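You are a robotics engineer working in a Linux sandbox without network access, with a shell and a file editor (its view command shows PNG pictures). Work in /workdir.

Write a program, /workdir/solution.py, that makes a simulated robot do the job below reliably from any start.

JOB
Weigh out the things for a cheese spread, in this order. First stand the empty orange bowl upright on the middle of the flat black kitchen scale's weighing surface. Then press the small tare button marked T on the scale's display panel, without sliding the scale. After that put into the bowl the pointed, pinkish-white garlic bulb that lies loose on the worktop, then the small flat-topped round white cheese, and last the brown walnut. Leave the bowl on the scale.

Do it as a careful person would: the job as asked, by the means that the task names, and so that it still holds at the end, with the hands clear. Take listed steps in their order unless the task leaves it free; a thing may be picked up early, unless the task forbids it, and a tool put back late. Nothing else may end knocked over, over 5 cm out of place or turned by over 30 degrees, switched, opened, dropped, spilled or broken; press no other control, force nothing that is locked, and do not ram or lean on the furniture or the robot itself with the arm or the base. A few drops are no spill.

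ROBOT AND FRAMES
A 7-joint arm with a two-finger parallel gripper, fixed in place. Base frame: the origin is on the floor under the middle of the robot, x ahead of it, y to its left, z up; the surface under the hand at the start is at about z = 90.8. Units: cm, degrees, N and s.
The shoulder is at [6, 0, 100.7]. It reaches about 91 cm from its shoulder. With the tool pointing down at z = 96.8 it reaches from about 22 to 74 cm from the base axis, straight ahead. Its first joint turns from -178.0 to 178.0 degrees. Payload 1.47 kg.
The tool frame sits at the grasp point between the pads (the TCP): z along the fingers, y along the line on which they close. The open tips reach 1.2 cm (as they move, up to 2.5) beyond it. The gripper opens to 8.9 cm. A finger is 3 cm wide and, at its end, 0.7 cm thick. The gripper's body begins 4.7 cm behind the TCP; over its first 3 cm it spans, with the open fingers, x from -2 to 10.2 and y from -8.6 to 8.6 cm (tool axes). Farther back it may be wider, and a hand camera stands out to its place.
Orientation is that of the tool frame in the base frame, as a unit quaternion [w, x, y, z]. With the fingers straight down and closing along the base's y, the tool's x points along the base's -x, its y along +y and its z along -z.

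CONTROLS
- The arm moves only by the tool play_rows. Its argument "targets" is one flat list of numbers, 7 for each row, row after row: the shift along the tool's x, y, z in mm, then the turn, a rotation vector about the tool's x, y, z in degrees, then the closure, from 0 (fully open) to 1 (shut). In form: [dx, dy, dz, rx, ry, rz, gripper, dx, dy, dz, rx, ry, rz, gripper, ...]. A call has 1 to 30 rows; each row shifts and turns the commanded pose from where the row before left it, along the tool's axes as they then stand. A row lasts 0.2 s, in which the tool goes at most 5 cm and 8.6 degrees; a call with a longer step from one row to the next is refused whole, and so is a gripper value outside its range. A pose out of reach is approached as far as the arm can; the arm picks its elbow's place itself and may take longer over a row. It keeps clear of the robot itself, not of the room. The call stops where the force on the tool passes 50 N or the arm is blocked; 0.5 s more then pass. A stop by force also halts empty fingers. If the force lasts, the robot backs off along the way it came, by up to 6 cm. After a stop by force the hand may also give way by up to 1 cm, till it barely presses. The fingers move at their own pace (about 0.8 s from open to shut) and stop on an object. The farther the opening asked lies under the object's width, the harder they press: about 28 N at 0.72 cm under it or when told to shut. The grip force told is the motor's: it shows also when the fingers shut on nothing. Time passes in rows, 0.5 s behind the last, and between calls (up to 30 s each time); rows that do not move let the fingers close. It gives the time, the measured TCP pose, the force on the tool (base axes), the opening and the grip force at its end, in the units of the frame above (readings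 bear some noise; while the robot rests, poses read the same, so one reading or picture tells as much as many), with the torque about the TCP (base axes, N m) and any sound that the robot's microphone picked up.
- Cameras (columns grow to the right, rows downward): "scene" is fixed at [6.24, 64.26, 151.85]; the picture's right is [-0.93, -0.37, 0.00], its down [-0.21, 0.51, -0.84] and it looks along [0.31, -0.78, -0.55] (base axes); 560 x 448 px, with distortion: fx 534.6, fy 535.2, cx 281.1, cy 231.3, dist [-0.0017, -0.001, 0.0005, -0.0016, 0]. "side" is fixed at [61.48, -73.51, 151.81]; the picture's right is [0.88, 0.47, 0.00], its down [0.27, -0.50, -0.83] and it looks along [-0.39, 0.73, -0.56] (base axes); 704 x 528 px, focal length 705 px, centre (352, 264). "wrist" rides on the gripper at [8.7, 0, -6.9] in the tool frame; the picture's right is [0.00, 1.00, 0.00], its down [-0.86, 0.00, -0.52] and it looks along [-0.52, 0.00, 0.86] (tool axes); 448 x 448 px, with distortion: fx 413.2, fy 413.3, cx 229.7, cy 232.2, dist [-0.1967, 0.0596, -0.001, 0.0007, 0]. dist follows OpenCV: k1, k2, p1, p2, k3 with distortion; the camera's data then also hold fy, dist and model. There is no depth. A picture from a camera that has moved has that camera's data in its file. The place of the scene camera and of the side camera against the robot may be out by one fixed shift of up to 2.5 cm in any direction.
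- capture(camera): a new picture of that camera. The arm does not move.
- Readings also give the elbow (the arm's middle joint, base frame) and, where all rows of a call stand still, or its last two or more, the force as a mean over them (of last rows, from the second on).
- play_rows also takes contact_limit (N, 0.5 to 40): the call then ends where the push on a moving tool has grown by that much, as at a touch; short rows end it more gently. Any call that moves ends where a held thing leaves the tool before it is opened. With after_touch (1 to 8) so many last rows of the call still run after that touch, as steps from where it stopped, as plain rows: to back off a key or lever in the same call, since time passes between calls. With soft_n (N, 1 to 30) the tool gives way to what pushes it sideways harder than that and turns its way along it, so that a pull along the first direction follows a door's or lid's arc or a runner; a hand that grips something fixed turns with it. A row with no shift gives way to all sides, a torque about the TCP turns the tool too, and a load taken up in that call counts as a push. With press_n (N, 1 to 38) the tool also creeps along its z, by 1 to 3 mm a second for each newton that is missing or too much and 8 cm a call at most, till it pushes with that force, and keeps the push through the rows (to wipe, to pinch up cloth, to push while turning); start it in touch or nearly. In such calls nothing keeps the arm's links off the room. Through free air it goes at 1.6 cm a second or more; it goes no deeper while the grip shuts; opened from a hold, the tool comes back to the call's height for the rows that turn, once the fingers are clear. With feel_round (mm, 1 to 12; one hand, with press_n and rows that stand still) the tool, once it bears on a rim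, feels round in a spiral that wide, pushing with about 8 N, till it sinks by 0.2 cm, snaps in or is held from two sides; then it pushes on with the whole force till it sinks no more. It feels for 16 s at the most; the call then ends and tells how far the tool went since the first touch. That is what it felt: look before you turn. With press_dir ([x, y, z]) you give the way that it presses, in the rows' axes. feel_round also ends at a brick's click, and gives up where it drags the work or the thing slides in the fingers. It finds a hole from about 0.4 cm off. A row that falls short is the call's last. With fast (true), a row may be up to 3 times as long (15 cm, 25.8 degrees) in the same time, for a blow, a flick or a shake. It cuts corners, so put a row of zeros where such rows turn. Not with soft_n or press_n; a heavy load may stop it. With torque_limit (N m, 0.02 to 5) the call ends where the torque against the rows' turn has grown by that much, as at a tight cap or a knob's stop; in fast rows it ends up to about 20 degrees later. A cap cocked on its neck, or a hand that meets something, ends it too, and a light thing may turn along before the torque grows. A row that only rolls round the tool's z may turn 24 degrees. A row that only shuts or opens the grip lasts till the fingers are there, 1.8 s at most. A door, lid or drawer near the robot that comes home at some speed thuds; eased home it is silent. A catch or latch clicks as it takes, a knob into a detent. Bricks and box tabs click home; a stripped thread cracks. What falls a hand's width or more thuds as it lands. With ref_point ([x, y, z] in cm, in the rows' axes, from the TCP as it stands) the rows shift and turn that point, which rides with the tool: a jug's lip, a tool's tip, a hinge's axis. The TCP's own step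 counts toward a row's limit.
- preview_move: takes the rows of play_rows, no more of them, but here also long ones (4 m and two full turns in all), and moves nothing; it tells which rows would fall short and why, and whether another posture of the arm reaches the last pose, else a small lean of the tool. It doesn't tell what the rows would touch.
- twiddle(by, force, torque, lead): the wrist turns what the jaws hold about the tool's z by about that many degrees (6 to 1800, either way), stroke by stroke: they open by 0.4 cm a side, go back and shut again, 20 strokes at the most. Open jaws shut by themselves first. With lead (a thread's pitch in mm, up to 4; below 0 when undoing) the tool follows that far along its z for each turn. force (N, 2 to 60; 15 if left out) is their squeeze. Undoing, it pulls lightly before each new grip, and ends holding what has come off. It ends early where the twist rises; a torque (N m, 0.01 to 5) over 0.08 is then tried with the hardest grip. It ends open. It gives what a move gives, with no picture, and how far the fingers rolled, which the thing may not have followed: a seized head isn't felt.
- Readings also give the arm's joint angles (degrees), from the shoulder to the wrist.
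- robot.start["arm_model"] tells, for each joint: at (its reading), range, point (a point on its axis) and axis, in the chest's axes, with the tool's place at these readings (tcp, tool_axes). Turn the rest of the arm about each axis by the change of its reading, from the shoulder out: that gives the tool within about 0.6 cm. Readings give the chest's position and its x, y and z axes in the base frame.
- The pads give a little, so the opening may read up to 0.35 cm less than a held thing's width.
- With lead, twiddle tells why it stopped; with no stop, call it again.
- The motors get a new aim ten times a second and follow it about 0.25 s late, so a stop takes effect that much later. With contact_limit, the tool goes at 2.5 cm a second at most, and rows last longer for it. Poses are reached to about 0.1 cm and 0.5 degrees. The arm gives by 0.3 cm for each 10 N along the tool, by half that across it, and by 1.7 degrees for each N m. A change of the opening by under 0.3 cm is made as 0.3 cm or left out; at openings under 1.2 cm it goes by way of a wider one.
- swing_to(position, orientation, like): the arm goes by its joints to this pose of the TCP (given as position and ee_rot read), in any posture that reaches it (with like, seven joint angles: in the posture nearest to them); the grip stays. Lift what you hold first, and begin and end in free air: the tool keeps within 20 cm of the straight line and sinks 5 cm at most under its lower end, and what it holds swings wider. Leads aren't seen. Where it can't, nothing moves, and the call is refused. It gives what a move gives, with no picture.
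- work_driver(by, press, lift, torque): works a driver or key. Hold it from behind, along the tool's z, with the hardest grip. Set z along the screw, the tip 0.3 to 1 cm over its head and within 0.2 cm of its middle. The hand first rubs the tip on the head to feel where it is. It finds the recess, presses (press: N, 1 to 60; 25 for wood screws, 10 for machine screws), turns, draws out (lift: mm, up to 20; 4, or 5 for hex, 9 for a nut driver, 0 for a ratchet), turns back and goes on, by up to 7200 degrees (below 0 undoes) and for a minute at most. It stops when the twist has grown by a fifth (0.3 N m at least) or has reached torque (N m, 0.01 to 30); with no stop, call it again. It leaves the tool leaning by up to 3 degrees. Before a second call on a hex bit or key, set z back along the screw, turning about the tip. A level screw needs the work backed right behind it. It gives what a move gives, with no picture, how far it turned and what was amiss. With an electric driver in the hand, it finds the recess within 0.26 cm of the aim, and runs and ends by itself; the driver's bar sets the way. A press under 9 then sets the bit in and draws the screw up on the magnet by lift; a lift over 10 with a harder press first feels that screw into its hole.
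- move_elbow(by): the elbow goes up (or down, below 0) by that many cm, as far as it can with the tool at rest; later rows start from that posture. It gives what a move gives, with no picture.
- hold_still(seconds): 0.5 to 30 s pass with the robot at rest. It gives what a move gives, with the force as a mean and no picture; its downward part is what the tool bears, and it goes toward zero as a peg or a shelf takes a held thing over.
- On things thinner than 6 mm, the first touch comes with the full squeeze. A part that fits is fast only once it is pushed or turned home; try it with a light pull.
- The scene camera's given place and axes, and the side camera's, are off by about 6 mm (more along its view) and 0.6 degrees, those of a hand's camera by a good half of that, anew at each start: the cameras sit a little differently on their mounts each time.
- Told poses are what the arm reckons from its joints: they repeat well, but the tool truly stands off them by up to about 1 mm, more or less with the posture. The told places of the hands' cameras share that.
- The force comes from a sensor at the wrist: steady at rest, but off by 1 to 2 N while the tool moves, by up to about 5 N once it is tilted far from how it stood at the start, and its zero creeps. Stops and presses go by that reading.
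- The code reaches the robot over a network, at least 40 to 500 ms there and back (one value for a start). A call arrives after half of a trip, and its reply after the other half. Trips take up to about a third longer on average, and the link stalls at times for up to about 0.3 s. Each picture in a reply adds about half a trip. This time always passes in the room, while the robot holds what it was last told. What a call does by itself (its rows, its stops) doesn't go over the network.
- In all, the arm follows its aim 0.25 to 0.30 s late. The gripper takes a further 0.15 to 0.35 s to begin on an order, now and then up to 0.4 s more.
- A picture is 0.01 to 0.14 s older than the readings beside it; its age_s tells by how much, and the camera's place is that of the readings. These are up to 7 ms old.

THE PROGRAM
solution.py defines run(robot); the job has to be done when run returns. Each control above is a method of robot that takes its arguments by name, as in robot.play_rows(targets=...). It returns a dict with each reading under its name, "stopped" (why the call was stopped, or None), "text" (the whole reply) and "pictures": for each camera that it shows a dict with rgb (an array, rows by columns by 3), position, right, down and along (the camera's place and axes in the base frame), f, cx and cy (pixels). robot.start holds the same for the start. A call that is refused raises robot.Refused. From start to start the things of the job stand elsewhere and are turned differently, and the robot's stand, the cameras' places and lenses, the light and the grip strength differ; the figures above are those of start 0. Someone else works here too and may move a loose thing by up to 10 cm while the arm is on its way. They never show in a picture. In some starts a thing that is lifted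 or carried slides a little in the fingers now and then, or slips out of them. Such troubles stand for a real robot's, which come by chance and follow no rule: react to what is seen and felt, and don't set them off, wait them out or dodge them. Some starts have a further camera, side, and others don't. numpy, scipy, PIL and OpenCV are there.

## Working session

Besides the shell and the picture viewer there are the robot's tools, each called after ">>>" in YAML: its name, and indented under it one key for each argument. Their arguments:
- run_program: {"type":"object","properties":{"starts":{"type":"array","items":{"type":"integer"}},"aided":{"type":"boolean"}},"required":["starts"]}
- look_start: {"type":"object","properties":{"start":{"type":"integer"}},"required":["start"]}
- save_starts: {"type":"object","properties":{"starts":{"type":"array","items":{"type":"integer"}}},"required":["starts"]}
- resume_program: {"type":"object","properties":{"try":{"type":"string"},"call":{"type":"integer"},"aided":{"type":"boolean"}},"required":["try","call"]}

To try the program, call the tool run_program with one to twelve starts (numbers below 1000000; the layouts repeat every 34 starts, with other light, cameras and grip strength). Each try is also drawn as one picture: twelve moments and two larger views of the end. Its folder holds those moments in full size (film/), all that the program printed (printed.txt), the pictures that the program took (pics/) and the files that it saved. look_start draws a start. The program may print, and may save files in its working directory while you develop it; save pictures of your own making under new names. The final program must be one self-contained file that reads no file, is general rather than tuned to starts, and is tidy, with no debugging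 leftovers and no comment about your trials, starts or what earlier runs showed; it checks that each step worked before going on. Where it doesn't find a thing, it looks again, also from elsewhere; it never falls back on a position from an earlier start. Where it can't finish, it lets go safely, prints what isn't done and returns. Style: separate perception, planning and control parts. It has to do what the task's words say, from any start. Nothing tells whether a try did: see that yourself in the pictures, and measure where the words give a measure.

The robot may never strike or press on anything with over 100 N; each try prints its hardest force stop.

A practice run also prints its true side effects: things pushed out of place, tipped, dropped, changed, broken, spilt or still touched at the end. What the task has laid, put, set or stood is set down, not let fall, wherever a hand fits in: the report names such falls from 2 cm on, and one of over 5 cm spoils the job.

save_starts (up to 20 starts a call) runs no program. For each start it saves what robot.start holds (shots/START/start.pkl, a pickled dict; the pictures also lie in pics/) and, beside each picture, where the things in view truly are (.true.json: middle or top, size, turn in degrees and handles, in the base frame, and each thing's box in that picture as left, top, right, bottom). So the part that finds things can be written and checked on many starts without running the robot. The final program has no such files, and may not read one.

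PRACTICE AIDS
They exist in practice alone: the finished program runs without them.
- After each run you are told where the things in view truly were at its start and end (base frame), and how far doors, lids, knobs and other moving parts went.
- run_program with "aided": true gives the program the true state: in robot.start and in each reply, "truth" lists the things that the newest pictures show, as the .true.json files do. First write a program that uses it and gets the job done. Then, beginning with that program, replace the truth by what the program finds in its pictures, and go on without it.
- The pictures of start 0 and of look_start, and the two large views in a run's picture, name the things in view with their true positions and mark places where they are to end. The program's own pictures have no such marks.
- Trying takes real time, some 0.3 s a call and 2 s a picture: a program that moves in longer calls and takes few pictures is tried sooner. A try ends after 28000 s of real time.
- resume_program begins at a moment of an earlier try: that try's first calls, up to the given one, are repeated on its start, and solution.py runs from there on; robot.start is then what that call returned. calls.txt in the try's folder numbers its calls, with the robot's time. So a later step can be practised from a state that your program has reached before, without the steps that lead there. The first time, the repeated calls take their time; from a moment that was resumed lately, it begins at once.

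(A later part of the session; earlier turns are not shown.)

```bash
cd /workdir && cat dev/parts/c_perception2.py dev/parts/d_planning.py
```

```text
def has_colour(blob, colour):
    hue, saturation = blob.hue_saturation()
    if colour == "white":
        return saturation < 0.5 and blob.rgb.max() > 90 and (saturation < 0.15 or -45 < hue < 100)
    if colour == "brown":
        return 8 < hue < 50 and 0.38 < saturation < 0.86 and blob.rgb.max() > 55
    if colour == "green":
        return 85 < hue < 175 and saturation > 0.25
    return -5 < hue < 40 and saturation > 0.6


def surround_share(blob, middle, radius):
    """The brightness round a blob as a share of its own."""
    return float(np.median(blob.view.sample(blob.view.rgb.max(2), circle(middle, radius + 0.9))) / blob.rgb.max())


# ---- The small things ---------------------------------------------------------

def sightings(view, kind, worktop):
    """The blobs of a view that look like this kind of thing lying on the dark worktop."""
    found = []
    for blob in find_blobs(view, kind.colour):
        middle = blob.at(worktop + kind.middle)
        widths = blob.widths(middle)
        if (has_colour(blob, kind.colour) and kind.length[0] < widths.max() < kind.length[1]
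                and widths.min() > (0.78 if kind is GARLIC else 0.48) * widths.max() and blob.sharpness > 0.06
                and surround_share(blob, middle, widths.max() / 2) < 0.8):
            found.append(blob)
    return found


def triangulate(blobs, expected_z, weight=0.05):
    """The point nearest to the blobs' lines of sight, drawn lightly to a height, and its worst miss."""
    rays = [blob.view.rays(blob.pixel) for blob in blobs]
    normals = [np.eye(3) - np.outer(ray, ray) for ray in rays]
    rows = np.vstack(normals + [weight * UP])
    values = np.concatenate([normal @ blob.view.camera.at for normal, blob in zip(normals, blobs)]
                            + [[weight * expected_z]])
    point = np.linalg.lstsq(rows, values, rcond=None)[0]
    misses = (rows @ point - values)[:-1].reshape(-1, 3)
    return point, float(np.linalg.norm(misses, axis=1).max())


def rank_places(views, kind, worktop):
    """Places where this kind of thing seems to lie, those on which the most views agree first."""
    z = worktop + kind.middle
    loose = [(blob, blob.at(z)) for view in views for blob in sightings(view, kind, worktop)]
    ranked = []
    while loose:
        seed = max(loose, key=lambda one: sum(level_distance(one[1], other[1]) < 1.5 for other in loose))[1]
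        group = [one for one in loose if level_distance(one[1], seed) < 1.5]
        loose = [one for one in loose if level_distance(one[1], seed) >= 1.5]
        place = np.median([at for _, at in group], axis=0)
        in_view = max(sum(view.sees(circle(place, kind.radius + 0.5, 45)).all() for view in views), len(group))
        agreement = len(group) / (in_view + 1)
        if agreement > 0.2:
            ranked.append((agreement * np.mean([blob.sharpness for blob, _ in group]), place))
    return [place for _, place in sorted(ranked, key=lambda entry: -entry[0])]


def still_lies_at(view, kind, place):
    """Whether, all round, it is brighter just inside a thing's expected outline than on the worktop beside it."""
    image = view.channel("brown")
    inner, outer = (view.sample(image, circle(place, kind.radius + offset)) + 5 for offset in (-0.7, 1.5))
    return np.percentile(inner, 10) > 1.25 * np.percentile(outer, 35)


def lies_loose(scene, place):
    """Whether a thing seen at this place lies free, and not in the bowl or in a tall vessel."""
    tall = scene.standing[scene.standing[:, 2] > scene.worktop + 10]
    around = tall[level_distance(tall, place) < 9] - place
    sides = {int(bearing(offset) // 45) for offset in around}
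    return len(sides) < 5 and (scene.bowl is None or level_distance(place, scene.bowl) > 5.0)


# ---- The bowl -----------------------------------------------------------------

def rim_pixels(view, foot, reach):
    """Pixels of the white stripe, sought this far either side of the rim of a bowl with this foot point."""
    image = view.channel("white")
    radii = BOWL_STRIPE[0] + np.arange(-reach - 0.7, reach + 0.7, 0.05)
    pixels = []
    for angle in range(0, 360, 5):
        line = foot + BOWL_STRIPE[1] * UP + radii[:, None] * heading(angle)
        profile = view.sample(image, line)
        ridge = profile[14:-14] - np.maximum(profile[:-28], profile[28:])
        weights = np.maximum(ridge - 0.4 * ridge.max(), 0)
        if ridge.max() > 15:
            point = weights @ line[14:-14] / weights.sum()
            if view.sees(point + np.outer([-0.6, 0.0, 0.6], heading(angle))).all():
                pixels.append(view.project(point))
    return np.array(pixels)


def fit_bowl(view, guess, free_height=False):
    """The foot point of an upright bowl near a guess, from the stripe on its rim; None if it is not there."""
    def misfit(foot):
        offsets = view.on_level(pixels, foot[2] + BOWL_STRIPE[1]) - foot
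        return np.r_[np.hypot(offsets[:, 0], offsets[:, 1]) - BOWL_STRIPE[0],
                     (foot[2] - guess[2]) * (0.01 if free_height else 30.0)]

    foot = guess
    for reach in (1.6, 0.9, 0.6):
        pixels = rim_pixels(view, foot, reach)
        if len(pixels) < 26:
            return None
        foot = least_squares(misfit, foot, loss="cauchy", f_scale=0.15).x
    return foot if np.sum(np.abs(misfit(foot)) < 0.2) > max(26, 0.7 * len(pixels)) else None


def bowl_may_stand_at(view, foot):
    """False if a good part of the rim of a bowl with this foot point should be in view, and is not there."""
    rim = circle(foot + BOWL_STRIPE[1] * UP, BOWL_STRIPE[0], 5)
    return len(rim_pixels(view, foot, 0.5)) >= 0.6 * (view.sees(rim).sum() - 10)


def find_bowl(view, worktop):
    """The foot point of the upright bowl, on the worktop or on the scale; None if it is not wholly seen."""
    for blob in find_blobs(view, "orange"):
        if has_colour(blob, "orange") and 12.0 < blob.widths(blob.at(worktop + 6.3)).max() < 16.5:
            for base in (worktop, worktop + SCALE_HEIGHT):
                foot = fit_bowl(view, blob.at(base + 6.5) - 6.5 * UP, free_height=True)
                if foot is not None and -2.0 < foot[2] - worktop < 4.0:
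                    return foot
    return None


def flat_patch(view, image, frame, size, step):
    """An image resampled on a rectangle of a frame's x-y plane, with the points of its cells."""
    x, y = np.meshgrid(*(np.arange(-side / 2, side / 2 + step / 2, step) for side in size))
    points = frame.place(np.stack([x, y, np.zeros_like(x)], -1))
    return view.sample(image, points), points


def bowl_inside(view, bowl, height):
    """The bowl's inside on a level grid at a height over its foot: the colours, the points, and what is in view."""
    frame = Pose(bowl + height * UP, np.eye(3))
    layers = [flat_patch(view, view.rgb[..., i], frame, (16, 16), 0.1) for i in range(3)]
    points = layers[0][1]
    at_rim = view.on_level(view.project(points), bowl[2] + BOWL_STRIPE[1]) - bowl
    inside = view.sees(points) & (np.hypot(at_rim[..., 0], at_rim[..., 1]) < BOWL_STRIPE[0] - 0.9)
    return cv2.GaussianBlur(np.stack([layer[0] for layer in layers], -1), (0, 0), 1.0), points, inside


def pale_contents(view, bowl, middle=4.0, radius=2.3):
    """Points, against the bowl's base, on the pale things in it, taken as rounded bodies centred at a height."""
    colours, points, inside = bowl_inside(view, bowl, middle)
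    paleness = (colours[..., 2] + 5) / (colours[..., 0] + 5)
    mask = ndimage.binary_fill_holes(inside & (paleness > np.percentile(paleness[inside], 20) + 0.22))
    mask = opened(mask, 17) > 0
    inward = np.minimum(0.1 * ndimage.distance_transform_edt(mask)[mask], radius)
    return points[mask] - bowl + np.outer(np.sqrt(radius ** 2 - (radius - inward) ** 2), UP)


def changed_area(before, bowl_before, after, bowl_after):
    """The area of the bowl's inside whose colour differs between two like views, in square cm."""
    first, _, seen = bowl_inside(before, bowl_before, 5.0)
    second, _, seen_again = bowl_inside(after, bowl_after, 5.0)
    inside = seen & seen_again
    change = np.log((second + 15) / (first + 15))
    change = np.linalg.norm(change - np.median(change[inside], axis=0), axis=-1)
    return 0.01 * opened(inside & (change > 0.25), 9).sum()


# ---- The scale ----------------------------------------------------------------

MARKS = {"display": (DISPLAY_AT, (7.2, 3.3)),                   # place on the scale, window to search
         "button": (BUTTON_AT + [0.0, 0.14, 0.0], (2.0, 2.0)),
         "brand": (BRAND_AT, (6.6, 2.6))}


def scale_frame(x, y, z, yaw):
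    return Pose(np.array([x, y, z]), turn(yaw * UP))


def find_mark(view, scale, name):
    """The pixel of the middle of a bright mark that should lie near its place on the scale, or None."""
    place, window = MARKS[name]
    patch, points = flat_patch(view, view.channel("white"), Pose(scale.place(place), scale.axes), window, 0.05)
    dark, bright = np.percentile(patch, (15, 99))
    mask = (patch > (dark + bright) / 2).astype(np.uint8)
    border = np.r_[mask[0], mask[-1], mask[:, 0], mask[:, -1]]
    if not view.sees(points).all() or bright < 1.4 * dark + 12 or border.mean() > 0.1:
        return None
    count, labels = cv2.connectedComponents(cv2.dilate(mask, np.ones((7, 11))))
    mask &= labels == 1 + np.argmax([mask[labels == label].sum() for label in range(1, count)])
    _, _, width, height = 0.05 * np.array(cv2.boundingRect(mask))
    wanted = {"display": DISPLAY_SIZE, "button": (0.85, 1.0), "brand": (4.15, 0.75)}[name]
    if abs(width - wanted[0]) > 0.55 or abs(height - wanted[1]) > 0.55:
        return None
    if name == "display":
        cv2.fillConvexPoly(mask, cv2.convexHull(cv2.findNonZero(mask)), 1)
    return view.project(points[mask > 0].mean(0))


def find_marks(view, scale, names=tuple(MARKS)):
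    """The scale's marks that a view shows, as (view, name, pixel)."""
    found = [(view, name, find_mark(view, scale, name)) for name in names]
    return [mark for mark in found if mark[2] is not None]


def mark_misses(marks, scale):
    return np.concatenate([view.project(scale.place(MARKS[name][0])) - pixel for view, name, pixel in marks])


def fit_scale(marks, scale):
    """The scale's frame, at the same height, that explains these marks best."""
    def frame(x):
        return scale_frame(x[0], x[1], scale.at[2], x[2])

    return frame(least_squares(lambda x: mark_misses(marks, frame(x)), [*scale.at[:2], bearing(scale.axes[:, 0])]).x)


def find_scale(view, z):
    """The scale's frame from its display and tare button, taking its top to be at height z; or None."""
    image = view.channel("white")
    for threshold in np.geomspace(215, 60, 10):
        mask = cv2.morphologyEx((image > threshold).astype(np.uint8), cv2.MORPH_CLOSE, np.ones((5, 5)))
        for contour in cv2.findContours(mask, cv2.RETR_LIST, cv2.CHAIN_APPROX_SIMPLE)[0]:
            if cv2.contourArea(contour) < 200:
                continue
            hull = view.on_level(cv2.convexHull(contour)[:, 0], z)[:, :2].astype(np.float32)
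            middle, size, angle = cv2.minAreaRect(hull)
            wrong_size = np.abs(sorted(size, reverse=True) - DISPLAY_SIZE).max() > 0.55
            if wrong_size or cv2.contourArea(hull) < 0.84 * np.prod(size):
                continue
            for yaw in angle + (0 if size[0] > size[1] else 90) + np.array([0, 180]):
                scale = scale_frame(*(np.r_[middle, z] - turn(yaw * UP) @ DISPLAY_AT), yaw)
                marks = find_marks(view, scale, ("display", "button"))
                if len(marks) == 2:
                    return fit_scale(marks, scale)
    return None


def calibrate(marks, scale):
    """The camera's mounting error, the scale's frame and the misfit in pixels, from marks seen from several sides."""
    views = {id(view): view for view, _, _ in marks}.values()

    def misfit(x):
        for view in views:
            view.remount(x[:6])
        priors = np.r_[x[:3] / 0.3, x[3:6] / 0.35, (x[8] - scale.at[2]) / 3.0]
        return np.r_[mark_misses(marks, scale_frame(*x[6:])) / 0.4, priors]

    fit = least_squares(misfit, np.r_[np.zeros(6), scale.at, bearing(scale.axes[:, 0])], loss="soft_l1", f_scale=2.0)
    return fit.x[:6], scale_frame(*fit.x[6:]), float(0.4 * np.sqrt(np.mean(misfit(fit.x)[:-7] ** 2)))


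def display_shows_zero(view, scale):
    """Whether the display reads "0 g": two signs, the first of them a ring with one tall hole."""
    display = Pose(scale.place(DISPLAY_AT), scale.axes)
    patch, _ = flat_patch(view, view.channel("white"), display, DISPLAY_SIZE - 0.3, 0.03)
    ink = patch < np.mean(np.percentile(patch, (3, 70)))
    runs = ndimage.find_objects(ndimage.label(ink.sum(0) > 3)[0])
    signs = [columns for columns, in runs if columns.stop - columns.start > 6]
    if len(signs) != 2:
        return False
    first = np.pad(ink[:, signs[0]], 1)
    holes = ndimage.find_objects(ndimage.label(ndimage.binary_fill_holes(first) & ~first)[0])
    return any(0.03 * (rows.stop - rows.start) > 0.7 for rows, _ in holes)


# ---- Whatever else stands on the worktop --------------------------------------

STEREO_SIZE = 224
STEREO_LENS = np.array([[195.0, 0, 112], [0, 195.0, 112], [0, 0, 1]])


def stereo_image(view):
    """A small undistorted grey copy of a view, with the mask of its usable pixels."""
    maps = cv2.initUndistortRectifyMap(view.lens, view.distortion, None, STEREO_LENS, (STEREO_SIZE,) * 2, cv2.CV_32FC1)
    grey = cv2.GaussianBlur(np.sqrt(view.rgb.astype(np.float32).mean(2)), (0, 0), 1.2)
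    grey = cv2.remap(grey - grey.mean(), *maps, cv2.INTER_LINEAR, borderMode=cv2.BORDER_REPLICATE)
    return grey, cv2.erode(cv2.remap(view.visible, *maps, cv2.INTER_NEAREST), np.ones((5, 5)))


def sweep_levels(view, neighbours, images, worktop):
    """Points on the edges in a view, each at the height where the neighbouring views match it best."""
    def from_level(camera, z):
        return STEREO_LENS @ camera.axes.T @ np.c_[np.eye(3)[:, :2], z * UP - camera.at]

    def window_mean(image):
        return cv2.blur(image, (9, 9))[edge]

    def mean_and_spread(image):
        mean = window_mean(image)
        return mean, np.sqrt(np.maximum(window_mean(image * image) - mean ** 2, 0) + 0.004)

    grey, usable = images[id(view)]
    edge = (np.hypot(cv2.Sobel(grey, cv2.CV_32F, 1, 0), cv2.Sobel(grey, cv2.CV_32F, 0, 1)) > 0.72) & (usable > 0)
    mean, spread = mean_and_spread(grey)
    eye = view.camera.at
    levels = eye[2] - 1 / np.linspace(1 / 150, 1 / (eye[2] - worktop - 28), 130)
    scores = np.zeros((len(levels), edge.sum()), np.float32)
    for (row, z), other in product(enumerate(levels), neighbours):
        warp = from_level(other.camera, z) @ np.linalg.inv(from_level(view.camera, z))
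        moved, seen = (cv2.warpPerspective(image, warp, grey.shape, flags=cv2.INTER_LINEAR | cv2.WARP_INVERSE_MAP,
                                           borderMode=cv2.BORDER_REPLICATE) for image in images[id(other)])
< truncated lines 299-367 >
...frame."""
    half, tip = opening / 2, fingertip_depth(opening)
    finger = np.vstack([
        solid(0.75, (tip, -1.5, 1.5, half, half + 0.7), (tip - 2.0, -1.5, 1.5, half, half + 0.9),
              (tip - 3.7, -1.5, 1.5, half, half + 1.4)),
        solid(1.4, (tip - 3.7, -1.5, 1.5, half, half + 1.6), (-6.0, -2.0, 2.0, half, half + 4.2),
              (-8.5, -2.0, 2.0, 4.0, 5.5))])
    return np.vstack([finger, finger * [1, -1, 1], HAND_BODY])


def thing_points(kind):
    """Points on a small thing as it lies, against its middle."""
    angles = np.radians(np.linspace(-89, 89, 13))
    return revolved(zip(kind.radius * np.cos(angles) ** kind.roundness,
                        kind.middle * np.sign(angles) * np.abs(np.sin(angles)) ** kind.roundness))


class Terrain:
    """A height map of all that stands on the worktop, but for what is left out: "scale", "bowl" or a kind."""
    CELL, CORNER, SHAPE = 0.2, np.array([-50.0, -100.0]), (1050, 850)

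    def __init__(self, scene, without=()):
        self.worktop = scene.worktop
        self.heights = np.zeros(self.SHAPE, np.float32)
        self.widened = {}
        # Tall things may carry thin parts, such as spoons, that stereo does not show.
        discs = [(point, 1.0, point[2] + 1.0 if point[2] < scene.worktop + 12 else scene.worktop + 34)
                 for point in scene.standing]
        discs += [(place, kind.radius, place[2] - kind.middle + kind.height)
                  for kind, place in scene.places.items() if kind not in without]
        if scene.scale is not None and "scale" not in without:
            (x0, y0), (x1, y1) = SCALE_CORNERS
            corners = scene.scale.place([(x0, y0, 0), (x1, y0, 0), (x1, y1, 0), (x0, y1, 0)])
            cv2.fillConvexPoly(self.heights, np.int32(self._cells(corners)), scene.scale.at[2])
        for middle, radius, top in sorted(discs, key=lambda disc: disc[2]):
            cv2.circle(self.heights, self._cells(middle).tolist(), round(radius / self.CELL), float(top), -1)
        if scene.bowl is not None:
            points = scene.contents if "bowl" in without else np.vstack([scene.contents, self._bowl_surface()])
            columns, rows = self._cells(scene.bowl + points).T
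            np.maximum.at(self.heights, (rows, columns), scene.bowl[2] + points[:, 2])

    def _cells(self, points):
        cells = np.rint((points[..., :2] - self.CORNER) / self.CELL).astype(int)
        return np.clip(cells, 0, np.array(self.SHAPE[::-1]) - 1)

    def _bowl_surface(self):
        offsets = np.array([(x, y, 0.0) for x, y in product(np.arange(-7, 7, self.CELL / 2), repeat=2)])
        radii = np.linalg.norm(offsets, axis=1)
        return (offsets + np.outer(np.interp(radii, *BOWL_INSIDE.T), UP))[radii < BOWL_OUTSIDE[:, 0].max()]

    def rise(self, points, margin):
        """How far a cloud of points (the last two axes) has to go up to clear all things by a margin."""
        if margin not in self.widened:
            size = 1 + 2 * round(margin / self.CELL)
            self.widened[margin] = cv2.dilate(self.heights, cv2.getStructuringElement(cv2.MORPH_ELLIPSE, (size, size)))
        cells = self._cells(points)
        return (self.widened[margin][cells[..., 1], cells[..., 0]] + margin - points[..., 2]).max(-1)

    def crowding(self, points):
        """A cost that grows as a cloud of points comes near a thing; infinite if it touches one."""
        for margin, cost in ((3.0, 0.0), (2.0, 0.3), (1.2, 1.0), (0.6, 2.5), (0.0, 6.0)):
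            if self.rise(points, margin) <= 0:
                return cost
        return np.inf


# ---- Poses and routes ---------------------------------------------------------

FINGERS_DOWN = np.diag([1.0, -1.0, -1.0])
MOST_ROLL = 135
HEADROOM = 2.4              # kept over things on the way


def hand_axes(yaw, lean=0.0, toward=0.0):
    """Tool axes with the camera on the side of the bearing yaw and the fingers leant toward another bearing."""
    return turn(lean * np.cross(heading(toward), UP)) @ turn(yaw * UP) @ FINGERS_DOWN


def roll_and_lean(pose):
    """A pose's turn about the vertical against the arm's direction, and its lean as the hand sees it."""
    axis = np.cross(-UP, pose.axes[:, 2])
    lean = axis * np.degrees(np.arccos(np.clip(-pose.axes[2, 2], -1, 1))) / max(np.linalg.norm(axis), 1e-9)
    yaw = bearing(turn(-lean) @ pose.axes[:, 0])
    return wrap(azimuth(pose.at) - yaw), turn(-yaw * UP) @ lean


def wrist_of(pose):
    outward, fingers = heading(azimuth(pose.at)), pose.axes[:, 2]
    aside = outward - (outward @ fingers) * fingers
    return pose.at - WRIST_BEHIND * fingers - WRIST_ASIDE * aside / np.linalg.norm(aside)


def with_forearm(pose, points):
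    """Points of the tool frame at a pose, and points on the underside of the forearm at its lowest."""
    wrist, side = wrist_of(pose), heading(azimuth(pose.at) + 90)
    axis = wrist + np.outer(np.linspace(0, 0.4, 8), SHOULDER - wrist)
    return np.vstack([pose.place(points), axis - 5 * UP, axis - 3 * UP + 4.5 * side, axis - 3 * UP - 4.5 * side])


def strain(pose):
    """A cost that grows toward the limits of the arm; infinite beyond them."""
    wrist = wrist_of(pose) - SHOULDER
    stretch, roll = np.linalg.norm(wrist), abs(roll_and_lean(pose)[0])
    if not 22 < stretch < ARM_REACH or wrist @ heading(azimuth(pose.at)) < 8 or roll > MOST_ROLL:
        return np.inf
    return 0.15 * max(0, stretch - ARM_REACH + 7, 27 - stretch) + 0.003 * roll + 0.05 * max(0, roll - MOST_ROLL + 35)


def best_first(options):
    """The feasible ones of these (cost, option) pairs, cheapest first."""
    return [option for cost, option in sorted(options, key=lambda pair: pair[0]) if np.isfinite(cost)]


def blend(start, goal, pull):
    """Closely spaced poses along the line between two poses, bent toward the robot by pull."""
    (first_roll, first_lean), (last_roll, last_lean) = roll_and_lean(start), roll_and_lean(goal)
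    first_yaw, last_yaw = azimuth(start.at) - first_roll, azimuth(goal.at) - last_roll
    count = max((np.linalg.norm(goal.at - start.at) + 2 * pull) / 1.5,
                (abs(last_yaw - first_yaw) + np.linalg.norm(last_lean - first_lean)) / 6)
    poses = []
    for share in np.linspace(0, 1, 2 + int(count)):
        at = start.at + share * (goal.at - start.at)
        at = at - pull * np.sin(np.pi * share) * heading(azimuth(at))
        yaw, lean = first_yaw + share * (last_yaw - first_yaw), first_lean + share * (last_lean - first_lean)
        poses.append(Pose(at, turn(yaw * UP) @ turn(lean) @ FINGERS_DOWN))
    return poses


def routes(terrain, start, goal, points, carrying):
    """Paths to a free goal that take these points of the tool frame over everything, the easiest first.

    What is carried stays low and on the straight line, so that it would not fall far.
    """
    options = []
    for pull in (0, 8, 16, -8):
        poses = blend(start, goal, pull)
        clouds = np.array([with_forearm(pose, points) for pose in poses])
        heights = np.array([pose.at[2] for pose in poses])
        over_worktop = heights + terrain.worktop + 1.5 * HEADROOM - clouds[..., 2].min(1)
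        least = np.maximum(heights.min() if carrying else heights, over_worktop)
        least[[0, -1]] = heights[[0, -1]]
        apart = np.abs(np.subtract.outer(*2 * [np.arange(len(poses))]))
        for margin, risk in ((2.4, 0), (1.2, 8), (0.6, 14), (0.0, 22)):
            needed = np.maximum(least, heights + terrain.rise(clouds, margin) - margin + HEADROOM)
            lifts = (needed - 2.5 * np.maximum(apart - 1, 0)).max(1) - heights
            if needed[-1] < heights[-1] + HEADROOM:
                path = [pose.shifted(lift * UP) for pose, lift in zip(poses, lifts)] + [goal]
                options.append((lifts.max() + risk + (1.2 if carrying else 0.6) * abs(pull), path))
    return (path for path in best_first(options) if all(np.isfinite(strain(pose)) for pose in path[2:]))


# ---- Where to look from -------------------------------------------------------

def ring_pose(bearing_from_shoulder, radius, tilt, height):
    at = SHOULDER * [1, 1, 0] + radius * heading(bearing_from_shoulder) + (ROUGH_WORKTOP + height) * UP
    return Pose(at, hand_axes(bearing_from_shoulder, tilt, bearing_from_shoulder))


def survey_rings(offset):
    """A ring of poses that shows the near worktop, and a denser one for the far part and for stereo."""
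    return ([ring_pose(angle + offset, 39, 25, 37) for angle in range(85, -51, -27)],
            [ring_pose(angle + offset, 46 + 2.5 * (-1) ** i, 55, 40) for i, angle in enumerate(range(-45, 96, 10))])


def look_pose(target, distance, tilt, roll):
    axes = hand_axes(azimuth(target) - roll, tilt, azimuth(target))
    return Pose(target - axes @ (CAMERA_AT + distance * CAMERA_AIM), axes)


def look_poses(terrain, target, distance, tilt=None):
    """Free poses that show a place from above: from straight over it, then from other sides."""
    radius = level_distance(target, SHOULDER)
    tilt = np.clip(radius - 20, 8, max(28, radius - 35)) if tilt is None else tilt
    rolled = np.clip(1.2 * (radius - 35), 5, 45)
    hand = hand_points(FULL_OPENING)
    for lean, roll in ((tilt, 0), (rolled, 75), (rolled, -75), (tilt + 16, 0), (tilt - 16, 0)):
        options = [look_pose(target, distance + farther, lean + steeper, roll)
                   for farther, steeper in product((0, 7, -5), (0, 10, -10))]
        yield from islice((pose for pose in options
                           if np.isfinite(strain(pose)) and terrain.rise(pose.place(hand), 3.0) < 0), 1)


def mark_pose(hover, scale, name, bowl_side):
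    """The hand, held as it is, moved to see a mark of the scale past the bowl that it carries."""
    sight = np.array([-0.33, -0.12 * bowl_side, 0.94])
    return hover.shifted(scale.place(MARKS[name][0]) - hover.place(CAMERA_AT + 20.5 * sight))


# ---- Grips, presses and places ------------------------------------------------

RELEASE = 0.8               # how much the fingers open to let go in the bowl
RIM_CLEAR = 6.5             # how far back from a pinch the fingers are clear of the rim


@dataclass(frozen=True)
class Grip:
    pose: Pose
    opening: float          # on the way in
    hover: Pose             # just clear of the thing
    middle: np.ndarray      # the thing's middle, or the bowl's base, in the tool frame
    points: np.ndarray      # the thing's shape in the tool frame
    width: float

    def shifted(self, shift):
        return replace(self, pose=self.pose.shifted(shift), hover=self.hover.shifted(shift))


def rim_grips(terrain, bowl):
    """Pinches on the bowl's rim, with the fingers along its wall."""
    opening, options = 4.2, []
    hand = hand_points(opening)
    for (radius, height, lean), side, way, pitch in product(BOWL_PINCHES, range(0, 360, 15), (-90, 90), (0, 20, -20)):
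        axes = hand_axes(side + way, lean, side + 180) @ turn([0, pitch, 0])
        pose = Pose(bowl + radius * heading(side) + height * UP, axes)
        grip = Grip(pose, opening, pose.backed(RIM_CLEAR), pose.local(bowl), pose.local(bowl + BOWL_OUTSIDE), 0.9)
        crowding = terrain.crowding(np.vstack([pose.place(hand), grip.hover.place(hand)]))
        options.append((crowding + strain(pose) + strain(grip.hover) + 0.08 * abs(pitch) + 0.8 * height, grip))
    return best_first(options)


def bowl_settings(terrain, grip, foot):
    """Poses that stand the held bowl upright on a point."""
    options = []
    for yaw in range(0, 360, 15):
        axes = turn(yaw * UP) @ grip.pose.axes
        pose = Pose(foot - axes @ grip.middle, axes)
        crowding = terrain.crowding(pose.place(hand_points(grip.opening)))
        options.append((crowding + strain(pose) + strain(pose.shifted(5 * UP)) + 0.003 * abs(wrap(yaw)), pose))
    return best_first(options)


def button_presses(terrain, scale):
    """Poses at which the shut fingertips just meet the tare button."""
    hand, options = hand_points(0.0), []
    for yaw, pitch in product(range(0, 360, 15), (0, 15, 30)):
        axes = hand_axes(yaw, pitch, yaw)
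        pose = Pose(scale.place(BUTTON_AT) - axes @ [-1.3 * np.sign(pitch), 0, fingertip_depth(0.0)], axes)
        options.append((terrain.crowding(pose.place(hand)) + strain(pose) + 0.3 * pitch, pose))
    return best_first(options)


def thing_grips(terrain, kind, middle, blob):
    """Grips from above with a level line of closing, across the thing's narrow side where there is room."""
    shape, options = middle + thing_points(kind), []
    for yaw in range(0, 360, 15):
        width = blob.width_along(heading(yaw + 90), middle)
        opening = min(width + 2.4, FULL_OPENING)
        hand = hand_points(opening)
        for pitch in (0, 12, 24, 36, 45, 54, -12, -24):
            axes, lean = hand_axes(yaw, pitch, yaw), np.radians(abs(pitch))
            aside = np.clip(0.02 * abs(pitch), kind.overhang, 0.75)
            past_middle = (kind.middle - kind.tip_height - (1.5 - aside) * np.sin(lean)) / np.cos(lean)
            pose = Pose(middle - axes @ [-aside if pitch > 0 else aside, 0, fingertip_depth(width) - past_middle], axes)
            hover = pose.shifted((kind.height + 1.0 - kind.tip_height) * UP)
            cost = (terrain.crowding(with_forearm(pose, hand)) + strain(pose) + strain(hover)
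                    + 0.03 * abs(pitch) + 0.1 * max(pitch - 36, 0) + 1.5 * width)
            options.append((cost, Grip(pose, opening, hover, pose.local(middle), pose.local(shape), width)))
    return best_first(options)


def bowl_places(terrain, bowl, kind, grip, release):
    """The lowest poses in the bowl for a held thing at which the fingers can still open.

    The garlic goes in upright and to one side; the cheese goes in aslant, so that it settles beside the garlic.
    """
    hand = hand_points(release) - grip.middle
    spots = np.array([(x, y, 0.0) for x, y in product(np.arange(-3.6, 3.7, 0.3), repeat=2) if np.hypot(x, y) < 3.7])
    outward = azimuth(bowl)
    wishes = np.linalg.norm(spots - 1.5 * heading(outward), axis=1) * (1.8 if kind is GARLIC else 0.0)
    held_pitch = -roll_and_lean(grip.pose)[1][1]
    slant, slant_weight = {GARLIC: (0, 0.03), CHEESE: (33, 0.05), WALNUT: (0, 0.005)}[kind]
    options = []
    for roll, pitch in product(range(-120, 121, 15), (held_pitch, -28, -14, 0, 15, 30, 42)):
        axes = hand_axes(outward - roll, pitch, outward - roll)
        for_hand = terrain.rise(bowl + spots[:, None] + hand @ axes.T, 0.2)
        for_thing = terrain.rise(bowl + spots[:, None] + (grip.points - grip.middle) @ axes.T, 0.0)
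        heights = np.maximum(for_hand, for_thing)
        costs = heights + 0.7 * (heights - for_thing) + wishes
        best = costs.argmin()
        pose = Pose(bowl + spots[best] + heights[best] * UP - axes @ grip.middle, axes)
        slant_cost = slant_weight * abs(abs(pitch - held_pitch) - slant)
        options.append((costs[best] + strain(pose) + strain(pose.shifted(8 * UP)) + slant_cost, pose))
    return best_first(options)
```

```bash
cd /workdir && cat dev/parts/e_control.py; cat dev/inject.py
```

```text
# =============================================================================
# Control
# =============================================================================

class Arm:
    """The robot's controls in terms of poses and openings."""
    MOST_ROWS = 30

    def __init__(self, robot):
        self.robot = robot
        self.reading = robot.start
        self.opening = FULL_OPENING         # as last asked for

    @property
    def pose(self):
        w, x, y, z = self.reading["ee_rot"]
        return Pose(np.array(self.reading["position"], float), Rotation.from_quat([x, y, z, w]).as_matrix())

    @property
    def width(self):
        return float(self.reading["width"])

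    @property
    def gripping(self):
        return self.reading["grasp_force"] > 1.2 and self.width > 0.1

    def picture(self):
        return self.robot.capture(camera="wrist")["pictures"]["wrist"]

    def _rows(self, poses):
        closure = float(np.clip(1 - self.opening / FULL_OPENING, 0, 1))
        return [[*(10 * last.local(pose.at)).tolist(),
                 *Rotation.from_matrix(last.axes.T @ pose.axes).as_rotvec(degrees=True).tolist(), closure]
                for last, pose in zip([self.pose] + poses, poses)]

    def _paced(self, path, step):
        """Poses along a path, a row apart, for rows that go this far at the most."""
        path = [self.pose] + path
        lengths = [max(np.linalg.norm(b.at - a.at) / step, a.angle_to(b) / 7.5, 1e-6) for a, b in zip(path, path[1:])]
        marks = np.r_[0, np.cumsum(lengths)]
        times = np.linspace(0, marks[-1], 1 + int(np.ceil(marks[-1])))[1:]
        places = np.array([np.interp(times, marks, column) for column in np.array([pose.at for pose in path]).T]).T
        turns = Slerp(marks, Rotation.from_matrix([pose.axes for pose in path]))(times).as_matrix()
        return [Pose(at, axes) for at, axes in zip(places, turns)]

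    def can_follow(self, path):
        picks = np.unique(np.linspace(0, len(path) - 1, self.MOST_ROWS).round().astype(int))
        try:
            reply = self.robot.preview_move(targets=sum(self._rows([path[i] for i in picks]), []))
        except self.robot.Refused:
            return False
        return "every row is in reach" in reply["text"]

    def play(self, path, step, **guard):
        """Move along a path; tell why the move was stopped, if it was."""
        rows = self._rows(self._paced(path, step))
        for first in range(0, len(rows), self.MOST_ROWS):
            self.reading = self.robot.play_rows(targets=sum(rows[first:first + self.MOST_ROWS], []), **guard)
            if self.reading["stopped"]:
                break
        return self.reading["stopped"]

    def follow(self, path, step):
        """Move along a path through free air to its end."""
        stopped = self.play(path, step)
        if not stopped and 0.35 < np.linalg.norm(self.pose.at - path[-1].at) < 1.5:
            stopped = self.play(path[-1:], step)
        if stopped or np.linalg.norm(self.pose.at - path[-1].at) > 1.5:
            raise Trouble(f"a move did not reach its end ({stopped or 'out of reach'})")

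    def feel_toward(self, goal, step, force, expected=0.0):
        """Move toward a pose until a touch, and tell how far short of it that was.

        A stop earlier than the expected distance is believed only if it comes again at the same place.
        """
        short = np.inf
        for _ in range(6):
            touched, before = self.play([goal], step, contact_limit=force), short
            short = float(np.linalg.norm(self.pose.at - goal.at))
            if not touched or short < expected or before - short < 0.25:
                break
        return short

    def set_opening(self, opening):
        """Bring the fingers to an opening; a change too small to be made exactly goes by way of a wider one."""
        if 0.02 < abs(opening - self.opening) < 0.32 and opening < FULL_OPENING - 0.7:
            self.set_opening(max(opening, self.opening) + 0.35)
        self.opening = float(np.clip(opening, 0, FULL_OPENING))
        self.reading = self.robot.play_rows(targets=2 * self._rows([self.pose])[0])

    def close_gently(self, widest, narrowest, squeeze):
        """Close in small steps until the fingers meet something, then squeeze it by this much; tell if they hold."""
        for opening in np.arange(min(widest, self.opening - 0.35), narrowest, -min(squeeze + 0.02, 0.33)):
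            self.set_opening(opening)
            if self.gripping:
                break
        for _ in range(3):
            if self.gripping and self.width - self.opening < 0.75 * squeeze:
                self.set_opening(self.width - squeeze)
        return self.gripping

    def raise_elbow(self):
        self.reading = self.robot.move_elbow(by=15)

    def swing(self, pose):
        """Go to a pose high over the worktop in the arm's plain posture; tell if that could be done."""
        x, y, z, w = Rotation.from_matrix(pose.axes).as_quat().tolist()
        try:
            self.reading = self.robot.swing_to(position=pose.at.tolist(), orientation=[w, x, y, z],
                                               like=[azimuth(pose.at), -10, 0, 80, 0, 80, 0])
        except self.robot.Refused:
            return False
        return True


# ---------------- development only: drop each thing once on the way
import random as _random
_dropped = set()
_play = Arm.play
_JOB = []
_init = Job.__init__


def _init2(self, robot):
    _init(self, robot); _JOB.append(self)


def _play2(self, path, step, **guard):
    held = _JOB[0].held
    if held and len(path) > 5 and held[0] not in _dropped:
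        _dropped.add(held[0])
        k = max(1, len(path) - _random.randint(*((3, 10) if held[0] == 'bowl' else (7, 16))))
        _play(self, path[:k], step)
        self.opening = min(self.opening + 2.5, 8.9)
        _play(self, path[k:k + 1], 0.4)
        _p('INJECTED drop of', _fmt(held[0]), self.pose.at)
        return 'injected drop'
    return _play(self, path, step, **guard)


Job.__init__, Arm.play = _init2, _play2
```

```bash
cd /workdir && cat dev/parts/f_job.py
```

```text
# =============================================================================
# The job
# =============================================================================

class Job:
    ATTEMPTS = 6
    CENTRED = 0.7           # how near the middle of the scale the bowl has to be stood
    SHIFTED = 1.5           # how far off it may get later before it is stood there anew

    def __init__(self, robot):
        self.arm = Arm(robot)
        self.scene = Scene()
        self.mount = np.zeros(6)
        self.held = None            # the kind or "bowl", and its grip
        self.candidates = {}        # kind: further places where the last survey may have shown it
        self.missed = {}            # kind or "bowl": where a look from close by last failed to show it
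        self.surveys = 0
        self.presses = 0
        self.last_look = None       # the view of the bowl, and its place, when the last step was found done

    # ---- Getting about --------------------------------------------------------

    def view(self):
        return View(self.arm.picture(), self.arm.pose, self.arm.width, self.mount, self.held and self.held[1].points)

    def hand_and_load(self):
        return np.vstack([hand_points(self.arm.width), self.held[1].points if self.held else no_points()])

    def try_travel(self, goal, then=()):
        """Go to a pose over everything, if a route leads there and the poses that come next are in reach."""
        for path in islice(routes(Terrain(self.scene), self.arm.pose, goal, self.hand_and_load(), bool(self.held)), 3):
            if self.arm.can_follow(path + list(then)):
                self.arm.follow(path, 2.5 if self.held else 4.0)
                self.check_hold()
                return True
        return False

    def travel_to_first(self, options, poses_of):
        """Go to the first pose of the first option that can be reached, and return that option."""
        for option in options[:12]:
            goal, *then = poses_of(option)
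            if self.try_travel(goal, then):
                return option
        raise Trouble("no way to get there was found")

    def lift(self, height):
        self.arm.follow([self.arm.pose.shifted(height * UP)], 1.0)
        self.check_hold()

    def check_hold(self):
        if self.held and not self.arm.gripping:
            raise Trouble("it slipped from the fingers")

    def go_high(self, direction):
        """Take the hand high over the worktop, with the arm in its plain posture."""
        self.try_travel(ring_pose(azimuth(self.arm.pose.at), 42, 22, 36))
        if self.arm.pose.at[2] > self.scene.worktop + 30:
            self.arm.swing(ring_pose(direction, 42, 22, 36))

    # ---- Looking --------------------------------------------------------------

    def views_of(self, target, distance, tilt=None):
        """Pictures of a place from one side after another."""
        for pose in look_poses(Terrain(self.scene), target, distance, tilt):
            if self.try_travel(pose):
                if self.arm.opening < FULL_OPENING:
                    self.arm.set_opening(FULL_OPENING)
                yield self.view()

    def sweep(self):
        """Pictures of the whole worktop, from other places each time: the near ones and the far ones."""
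        if self.surveys:
            self.go_high(azimuth(self.arm.pose.at))
        offset = (0, -5, 6, -11)[self.surveys % 4]
        self.surveys += 1
        return [[self.view() for pose in ring if self.arm.swing(pose)] for ring in survey_rings(offset)]

    def survey(self):
        """Find the scale, measure the worktop's height and the camera's mounting on it, and map the rest."""
        near, far = self.sweep()
        z = ROUGH_WORKTOP + SCALE_HEIGHT
        found = [(view, find_scale(view, z)) for view in near + far]
        found = [(view, scale) for view, scale in found if scale]
        if not found:
            raise Trouble("the scale was not seen")
        scale = found[0][1]
        target = scale.place(BUTTON_AT / 3)
        self.scene = Scene(standing=standing_points(far, ROUGH_WORKTOP))
        self.go_high(azimuth(target))
        for view in islice(self.views_of(target, 32), 4):
            found.append((view, find_scale(view, z)))
        marks = [mark for view, seen in found if seen for mark in find_marks(view, seen)]
        self.mount, scale, misfit = calibrate(marks, scale)
        if len(marks) < 7 or misfit > 1.5:
            raise Trouble("the views of the scale do not agree")
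        for view in near + far:
            view.remount(self.mount)
        self.scene = Scene(scale.at[2] - SCALE_HEIGHT, scale, standing=self.scene.standing)
        self.note_places(near + far)
        self.scene.standing = fixed_points(self.scene)

    def note_places(self, views, kinds=KINDS):
        """Take the places of the loose things from a survey's pictures."""
        bowls = [foot for foot in (find_bowl(view, self.scene.worktop) for view in views) if foot is not None]
        if bowls:
            self.scene.bowl = np.median(bowls, axis=0)
        for kind in kinds:
            self.candidates[kind] = [place for place in rank_places(views, kind, self.scene.worktop)
                                     if lies_loose(self.scene, place)]
            self.next_candidate(kind)

    def next_candidate(self, kind):
        self.scene.places.pop(kind, None)
        if self.candidates[kind]:
            self.scene.places[kind] = self.candidates[kind].pop(0)

    def look_at_scale(self):
        """Find the scale anew, and the bowl if it is in the picture; return the picture and the bowl seen in it."""
        scene = self.scene
        for view in self.views_of(scene.scale.place([1.0, -4.0, 2.0]), 33, 28):
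            scale = find_scale(view, scene.scale.at[2])
            if scale:
                scene.scale = scale
                return view, self.see_bowl(view)
        for view in sum(self.sweep(), []):
            scene.scale = find_scale(view, scene.scale.at[2]) or scene.scale
        raise Trouble("the scale is not where it was")

    def see_bowl(self, view):
        """Note and return the place of the upright bowl, if this view shows it."""
        foot = find_bowl(view, self.scene.worktop)
        if foot is None or abs(foot[2] - self.scene.base_under(foot)) > 1.0:
            return None
        foot = fit_bowl(view, np.r_[foot[:2], self.scene.base_under(foot)])
        if foot is not None:
            self.scene.bowl = foot
        return foot

    def locate_bowl(self):
        for _ in range(2):
            if self.scene.bowl is not None:
                for view in self.views_of(self.scene.bowl + 4 * UP, 34):
                    if self.see_bowl(view) is not None:
                        return
            self.note_places(sum(self.sweep(), []), ())
        raise Trouble("the bowl was not found standing upright")

    def nearest_sighting(self, view, kind, place):
        """The blob of this kind that is nearest to a place, not farther than a thing may have been moved."""
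        z = self.scene.base_under(place) + kind.middle
        blobs = [blob for blob in sightings(view, kind, z - kind.middle)
                 if level_distance(blob.at(z), place) < 14 and lies_loose(self.scene, blob.at(z))]
        return min(blobs, key=lambda blob: level_distance(blob.at(z), place), default=None)

    def confirm(self, kind):
        """Look at a thing from above until two views agree on its place; return the steeper one's blob."""
        scene, blobs = self.scene, []
        for view in self.views_of(scene.places[kind], 30):
            blob = self.nearest_sighting(view, kind, scene.places[kind])
            if blob:
                z = scene.base_under(blob.at(scene.worktop + kind.middle)) + kind.middle
                for other in blobs:
                    middle, miss = triangulate([other, blob], z)
                    if miss < 0.5 and -1.2 < middle[2] - z < 2.0:
                        scene.places[kind] = np.r_[middle[:2], z]
                        return min((other, blob), key=lambda one: one.view.rays(one.pixel)[2])
                blobs.insert(0, blob)
        return None

    def locate(self, kind):
        for sweeps_left in (2, 1, 0):
            while kind in self.scene.places:
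                blob = self.confirm(kind)
                if blob:
                    return blob
                self.next_candidate(kind)
            if sweeps_left:
                self.note_places(sum(self.sweep(), []), (kind,))
        raise Trouble("it was not found on the worktop")

    def expect(self, thing, place, seen):
        """Break off if a look from close by misses a thing, unless it has been found there again since a like miss."""
        if not seen and (thing not in self.missed or level_distance(self.missed[thing], place) > 0.5):
            self.missed[thing] = place
            raise Trouble(f"the {getattr(thing, 'name', thing)} does not seem to be where it was")

    # ---- Taking and letting go ------------------------------------------------

    def reach_in(self, grip):
        if self.arm.feel_toward(grip.pose, 0.3, 3.0, expected=0.5) > 0.6:
            raise Trouble("the fingers met something on the way in")

    def take_bowl(self):
        """Pinch the bowl's wall and lift it; return the width of the pinch."""
        scene, arm = self.scene, self.arm
        self.locate_bowl()
        grips = rim_grips(Terrain(scene, ("bowl",)), scene.bowl)
        grip = self.travel_to_first(grips, lambda grip: (grip.hover.backed(6.0), grip.pose))
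        arm.set_opening(grip.opening)
        for back in (6.0, 0.0):
            arm.follow([grip.hover.backed(back)], 2.0)
            foot = fit_bowl(self.view(), scene.bowl)
            self.expect("bowl", scene.bowl, foot is not None)
            if foot is not None:
                grip, scene.bowl = grip.shifted(foot - scene.bowl), foot
        arm.follow([grip.hover], 1.0)
        self.reach_in(grip)
        arm.set_opening(1.8)
        arm.set_opening(0.0)
        if not arm.gripping or arm.width > 1.4:
            arm.set_opening(grip.opening)
            raise Trouble("the rim is not between the fingers")
        self.held, scene.bowl, pinched = ("bowl", grip), None, arm.width
        self.lift(2.5)
        return pinched

    def take(self, kind):
        """Grip a small thing gently and lift it."""
        scene, arm = self.scene, self.arm
        blob = self.locate(kind)
        without = (kind, "scale") if scene.over_scale(scene.places[kind]) else (kind,)
        grips = thing_grips(Terrain(scene, without), kind, scene.places[kind], blob)
        grip = self.travel_to_first(grips, lambda grip: (grip.hover.shifted(4 * UP), grip.pose))
        arm.raise_elbow()
        self.expect(kind, scene.places[kind], still_lies_at(self.view(), kind, scene.places[kind]))
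        arm.follow([grip.hover], 1.5)
        arm.set_opening(grip.opening)
        self.expect(kind, scene.places[kind], still_lies_at(self.view(), kind, scene.places[kind]))
        self.reach_in(grip)
        if not arm.close_gently(grip.width + 0.5, max(kind.least_width, grip.width - 1.5), kind.squeeze):
            arm.set_opening(grip.opening)
            raise Trouble("the fingers closed on nothing")
        self.held = kind, grip
        del scene.places[kind]
        self.lift(2.5)

    def set_down(self, pose, beyond, force):
        """Lower the held thing to a pose, or a little beyond, until it is borne; tell how far above that it ended."""
        if self.arm.feel_toward(pose.shifted(1.2 * UP), 0.3, force + 1.0) < 0.4:
            self.arm.feel_toward(pose.shifted(-beyond * UP), 0.08, force, expected=beyond + 0.8)
        self.check_hold()
        return self.arm.pose.at[2] - pose.at[2]

    def let_go(self):
        """Open the fingers just enough, and draw them back."""
        (thing, grip), self.held = self.held, None
        if thing == "bowl":
            self.arm.set_opening(grip.opening)
            self.arm.follow([self.arm.pose.backed(RIM_CLEAR)], 1.0)
        else:
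            self.arm.set_opening(self.arm.width + RELEASE)
            self.arm.follow([self.arm.pose.shifted(1.2 * UP)], 0.3)
            self.arm.set_opening(self.arm.opening + 0.6)
            self.lift(5.0)

    def note_release(self):
        """Expect the held thing to be found below the hand."""
        thing, grip = self.held
        below = self.arm.pose.place(grip.middle)
        below[2] = self.scene.base_under(below)
        if thing == "bowl":
            self.scene.bowl = below
        else:
            self.scene.places[thing] = below + thing.middle * UP

    def recover(self):
        """Put back whatever is still held, and get the hand clear."""
        if self.held and self.arm.gripping:
            try:
                taken = self.held[1].pose
                self.try_travel(taken.shifted(3 * UP))
                self.set_down(self.arm.pose.shifted((taken.at[2] - self.arm.pose.at[2]) * UP), 1.0, 2.0)
            except Trouble as trouble:
                print(f"Trying to put it back: {trouble}.")
        if self.held:
            self.note_release()
            self.let_go()
        elif self.arm.pose.at[2] < self.scene.worktop + 15:
            self.arm.set_opening(max(self.arm.opening, self.arm.width + 1.0))
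            self.lift(6.0)

    # ---- The steps, and their checks ------------------------------------------

    def stand_bowl(self):
        pinched = self.take_bowl()
        scene, arm, grip = self.scene, self.arm, self.held[1]
        settings = bowl_settings(Terrain(scene), grip, scene.scale.at)
        setting = self.travel_to_first(settings, lambda pose: (pose.shifted(2.6 * UP), pose))
        sliding = arm.width < 0.65 * pinched        # the wall thins toward the rim; if so, lose no time
        if not sliding and not any(self.sees_mark(setting, name) for name in ("brand", "display")):
            raise Trouble("the scale is not where it was")
        self.travel_to_first([setting], lambda pose: (pose.shifted(2.6 * UP),))
        self.set_down(setting, 1.0, 2.0)
        self.note_release()
        self.let_go()

    def sees_mark(self, setting, name):
        """Whether, with the bowl in the hand, a mark of the scale is found at its place."""
        scale = self.scene.scale
        pose = mark_pose(setting, scale, name, np.sign(self.held[1].middle[1]))
        if Terrain(self.scene).rise(pose.place(self.hand_and_load()), 2.4) > 0 or not self.try_travel(pose):
            return False
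        view = self.view()
        pixel = find_mark(view, scale, name)
        expected = scale.place(MARKS[name][0])
        return pixel is not None and level_distance(view.on_level(pixel, expected[2]), expected) < 0.7

    def is_centred(self, within):
        _, foot = self.look_at_scale()
        return foot is not None and level_distance(foot, self.scene.scale.at) < within

    def keep_centred(self):
        """Stand the bowl anew if it was last seen off the middle of the scale."""
        if self.scene.bowl is None or level_distance(self.scene.bowl, self.scene.scale.at) > self.SHIFTED:
            self.stand_bowl()
            self.note_contents(*self.look_at_scale())

    def note_contents(self, view, foot):
        if foot is None:
            raise Trouble("the bowl was not seen on the scale")
        self.last_look = view, foot
        self.scene.contents = pale_contents(view, foot)

    def press_tare(self):
        self.keep_centred()
        force = min(4.5 * 1.7 ** self.presses, 35.0)
        self.arm.set_opening(0.0)
        presses = button_presses(Terrain(self.scene, ("scale",)), self.scene.scale)
        press = self.travel_to_first(presses, lambda pose: (pose.shifted(3 * UP), pose))
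        self.arm.feel_toward(press.shifted(0.8 * UP), 0.3, 3.0)
        self.presses += 1
        depth = BUTTON_TRAVEL + 0.5 + 0.03 * force      # the arm gives as it presses
        self.arm.feel_toward(press.shifted(-depth * UP), 0.08, force, expected=depth + 0.4)
        self.lift(4.0)

    def is_tared(self):
        view, foot = self.look_at_scale()
        self.note_contents(view, foot)
        return self.presses > 0 and self.scene.over_scale(foot) and display_shows_zero(view, self.scene.scale)

    def add(self, kind):
        self.keep_centred()
        self.take(kind)
        scene, arm, grip = self.scene, self.arm, self.held[1]
        places = bowl_places(Terrain(scene), scene.bowl, kind, grip, arm.width + RELEASE)

        def over_bowl(pose):
            return pose.shifted((scene.bowl[2] + BOWL_HEIGHT + 2.5 - pose.place(grip.points)[:, 2].min()) * UP)

        pose = self.travel_to_first(places, lambda pose: (over_bowl(pose), pose))
        self.expect("bowl", scene.bowl, bowl_may_stand_at(self.view(), scene.bowl))
        above = self.set_down(pose, 1.5, 1.2)
        if above > 3.0:
            raise Trouble("something is in the way over the bowl")
        if above < -0.3:        # the fingers may be against the wall: give them room to open
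            self.lift(0.3)
        self.note_release()
        self.let_go()

    def is_in_bowl(self, kind):
        view, foot = self.look_at_scale()
        if foot is None or changed_area(*self.last_look, view, foot) < kind.radius ** 2:
            return False
        self.note_contents(view, foot)
        released = self.scene.places.pop(kind, foot) - foot
        if kind is CHEESE:      # it leans on the garlic, with its edge raised
            self.scene.contents[level_distance(self.scene.contents, released) < 4.0, 2] += 1.6
        return True

    # ---- Running them ---------------------------------------------------------

    def attempt(self, action, what):
        """Run an action; after a trouble, tell of it and get the hand free.  Return what the action gave."""
        try:
            return action()
        except Exception as trouble:        # whatever it is, the hand must not stay as it is
            print(f"Trying to {what}: {trouble}.")
        try:
            self.recover()
        except Exception as trouble:
            print(f"Trying to get clear: {trouble}.")
        return None

    def achieve(self, what, action, check):
        for _ in range(self.ATTEMPTS):
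            self.attempt(action, what)
            if self.attempt(check, what):
                return True
        return False

    def run(self):
        steps = [("find the scale", self.survey, lambda: self.scene.scale is not None),
                 ("stand the bowl on the middle of the scale", self.stand_bowl, partial(self.is_centred, self.CENTRED)),
                 ("press the tare button", self.press_tare, self.is_tared),
                 *((f"put the {kind.name} into the bowl", partial(self.add, kind), partial(self.is_in_bowl, kind))
                   for kind in (GARLIC, CHEESE, WALNUT)),
                 ("leave the bowl on the scale", self.keep_centred, partial(self.is_centred, self.SHIFTED))]
        for number, step in enumerate(steps):
            if not self.achieve(*step):
                print("Not done: " + "; ".join(what for what, _, _ in steps[number:]) + ".")
                return
        print("Done: the bowl stands on the tared scale with the garlic, the cheese and the walnut in it.")


def run(robot):
    Job(robot).run()
```

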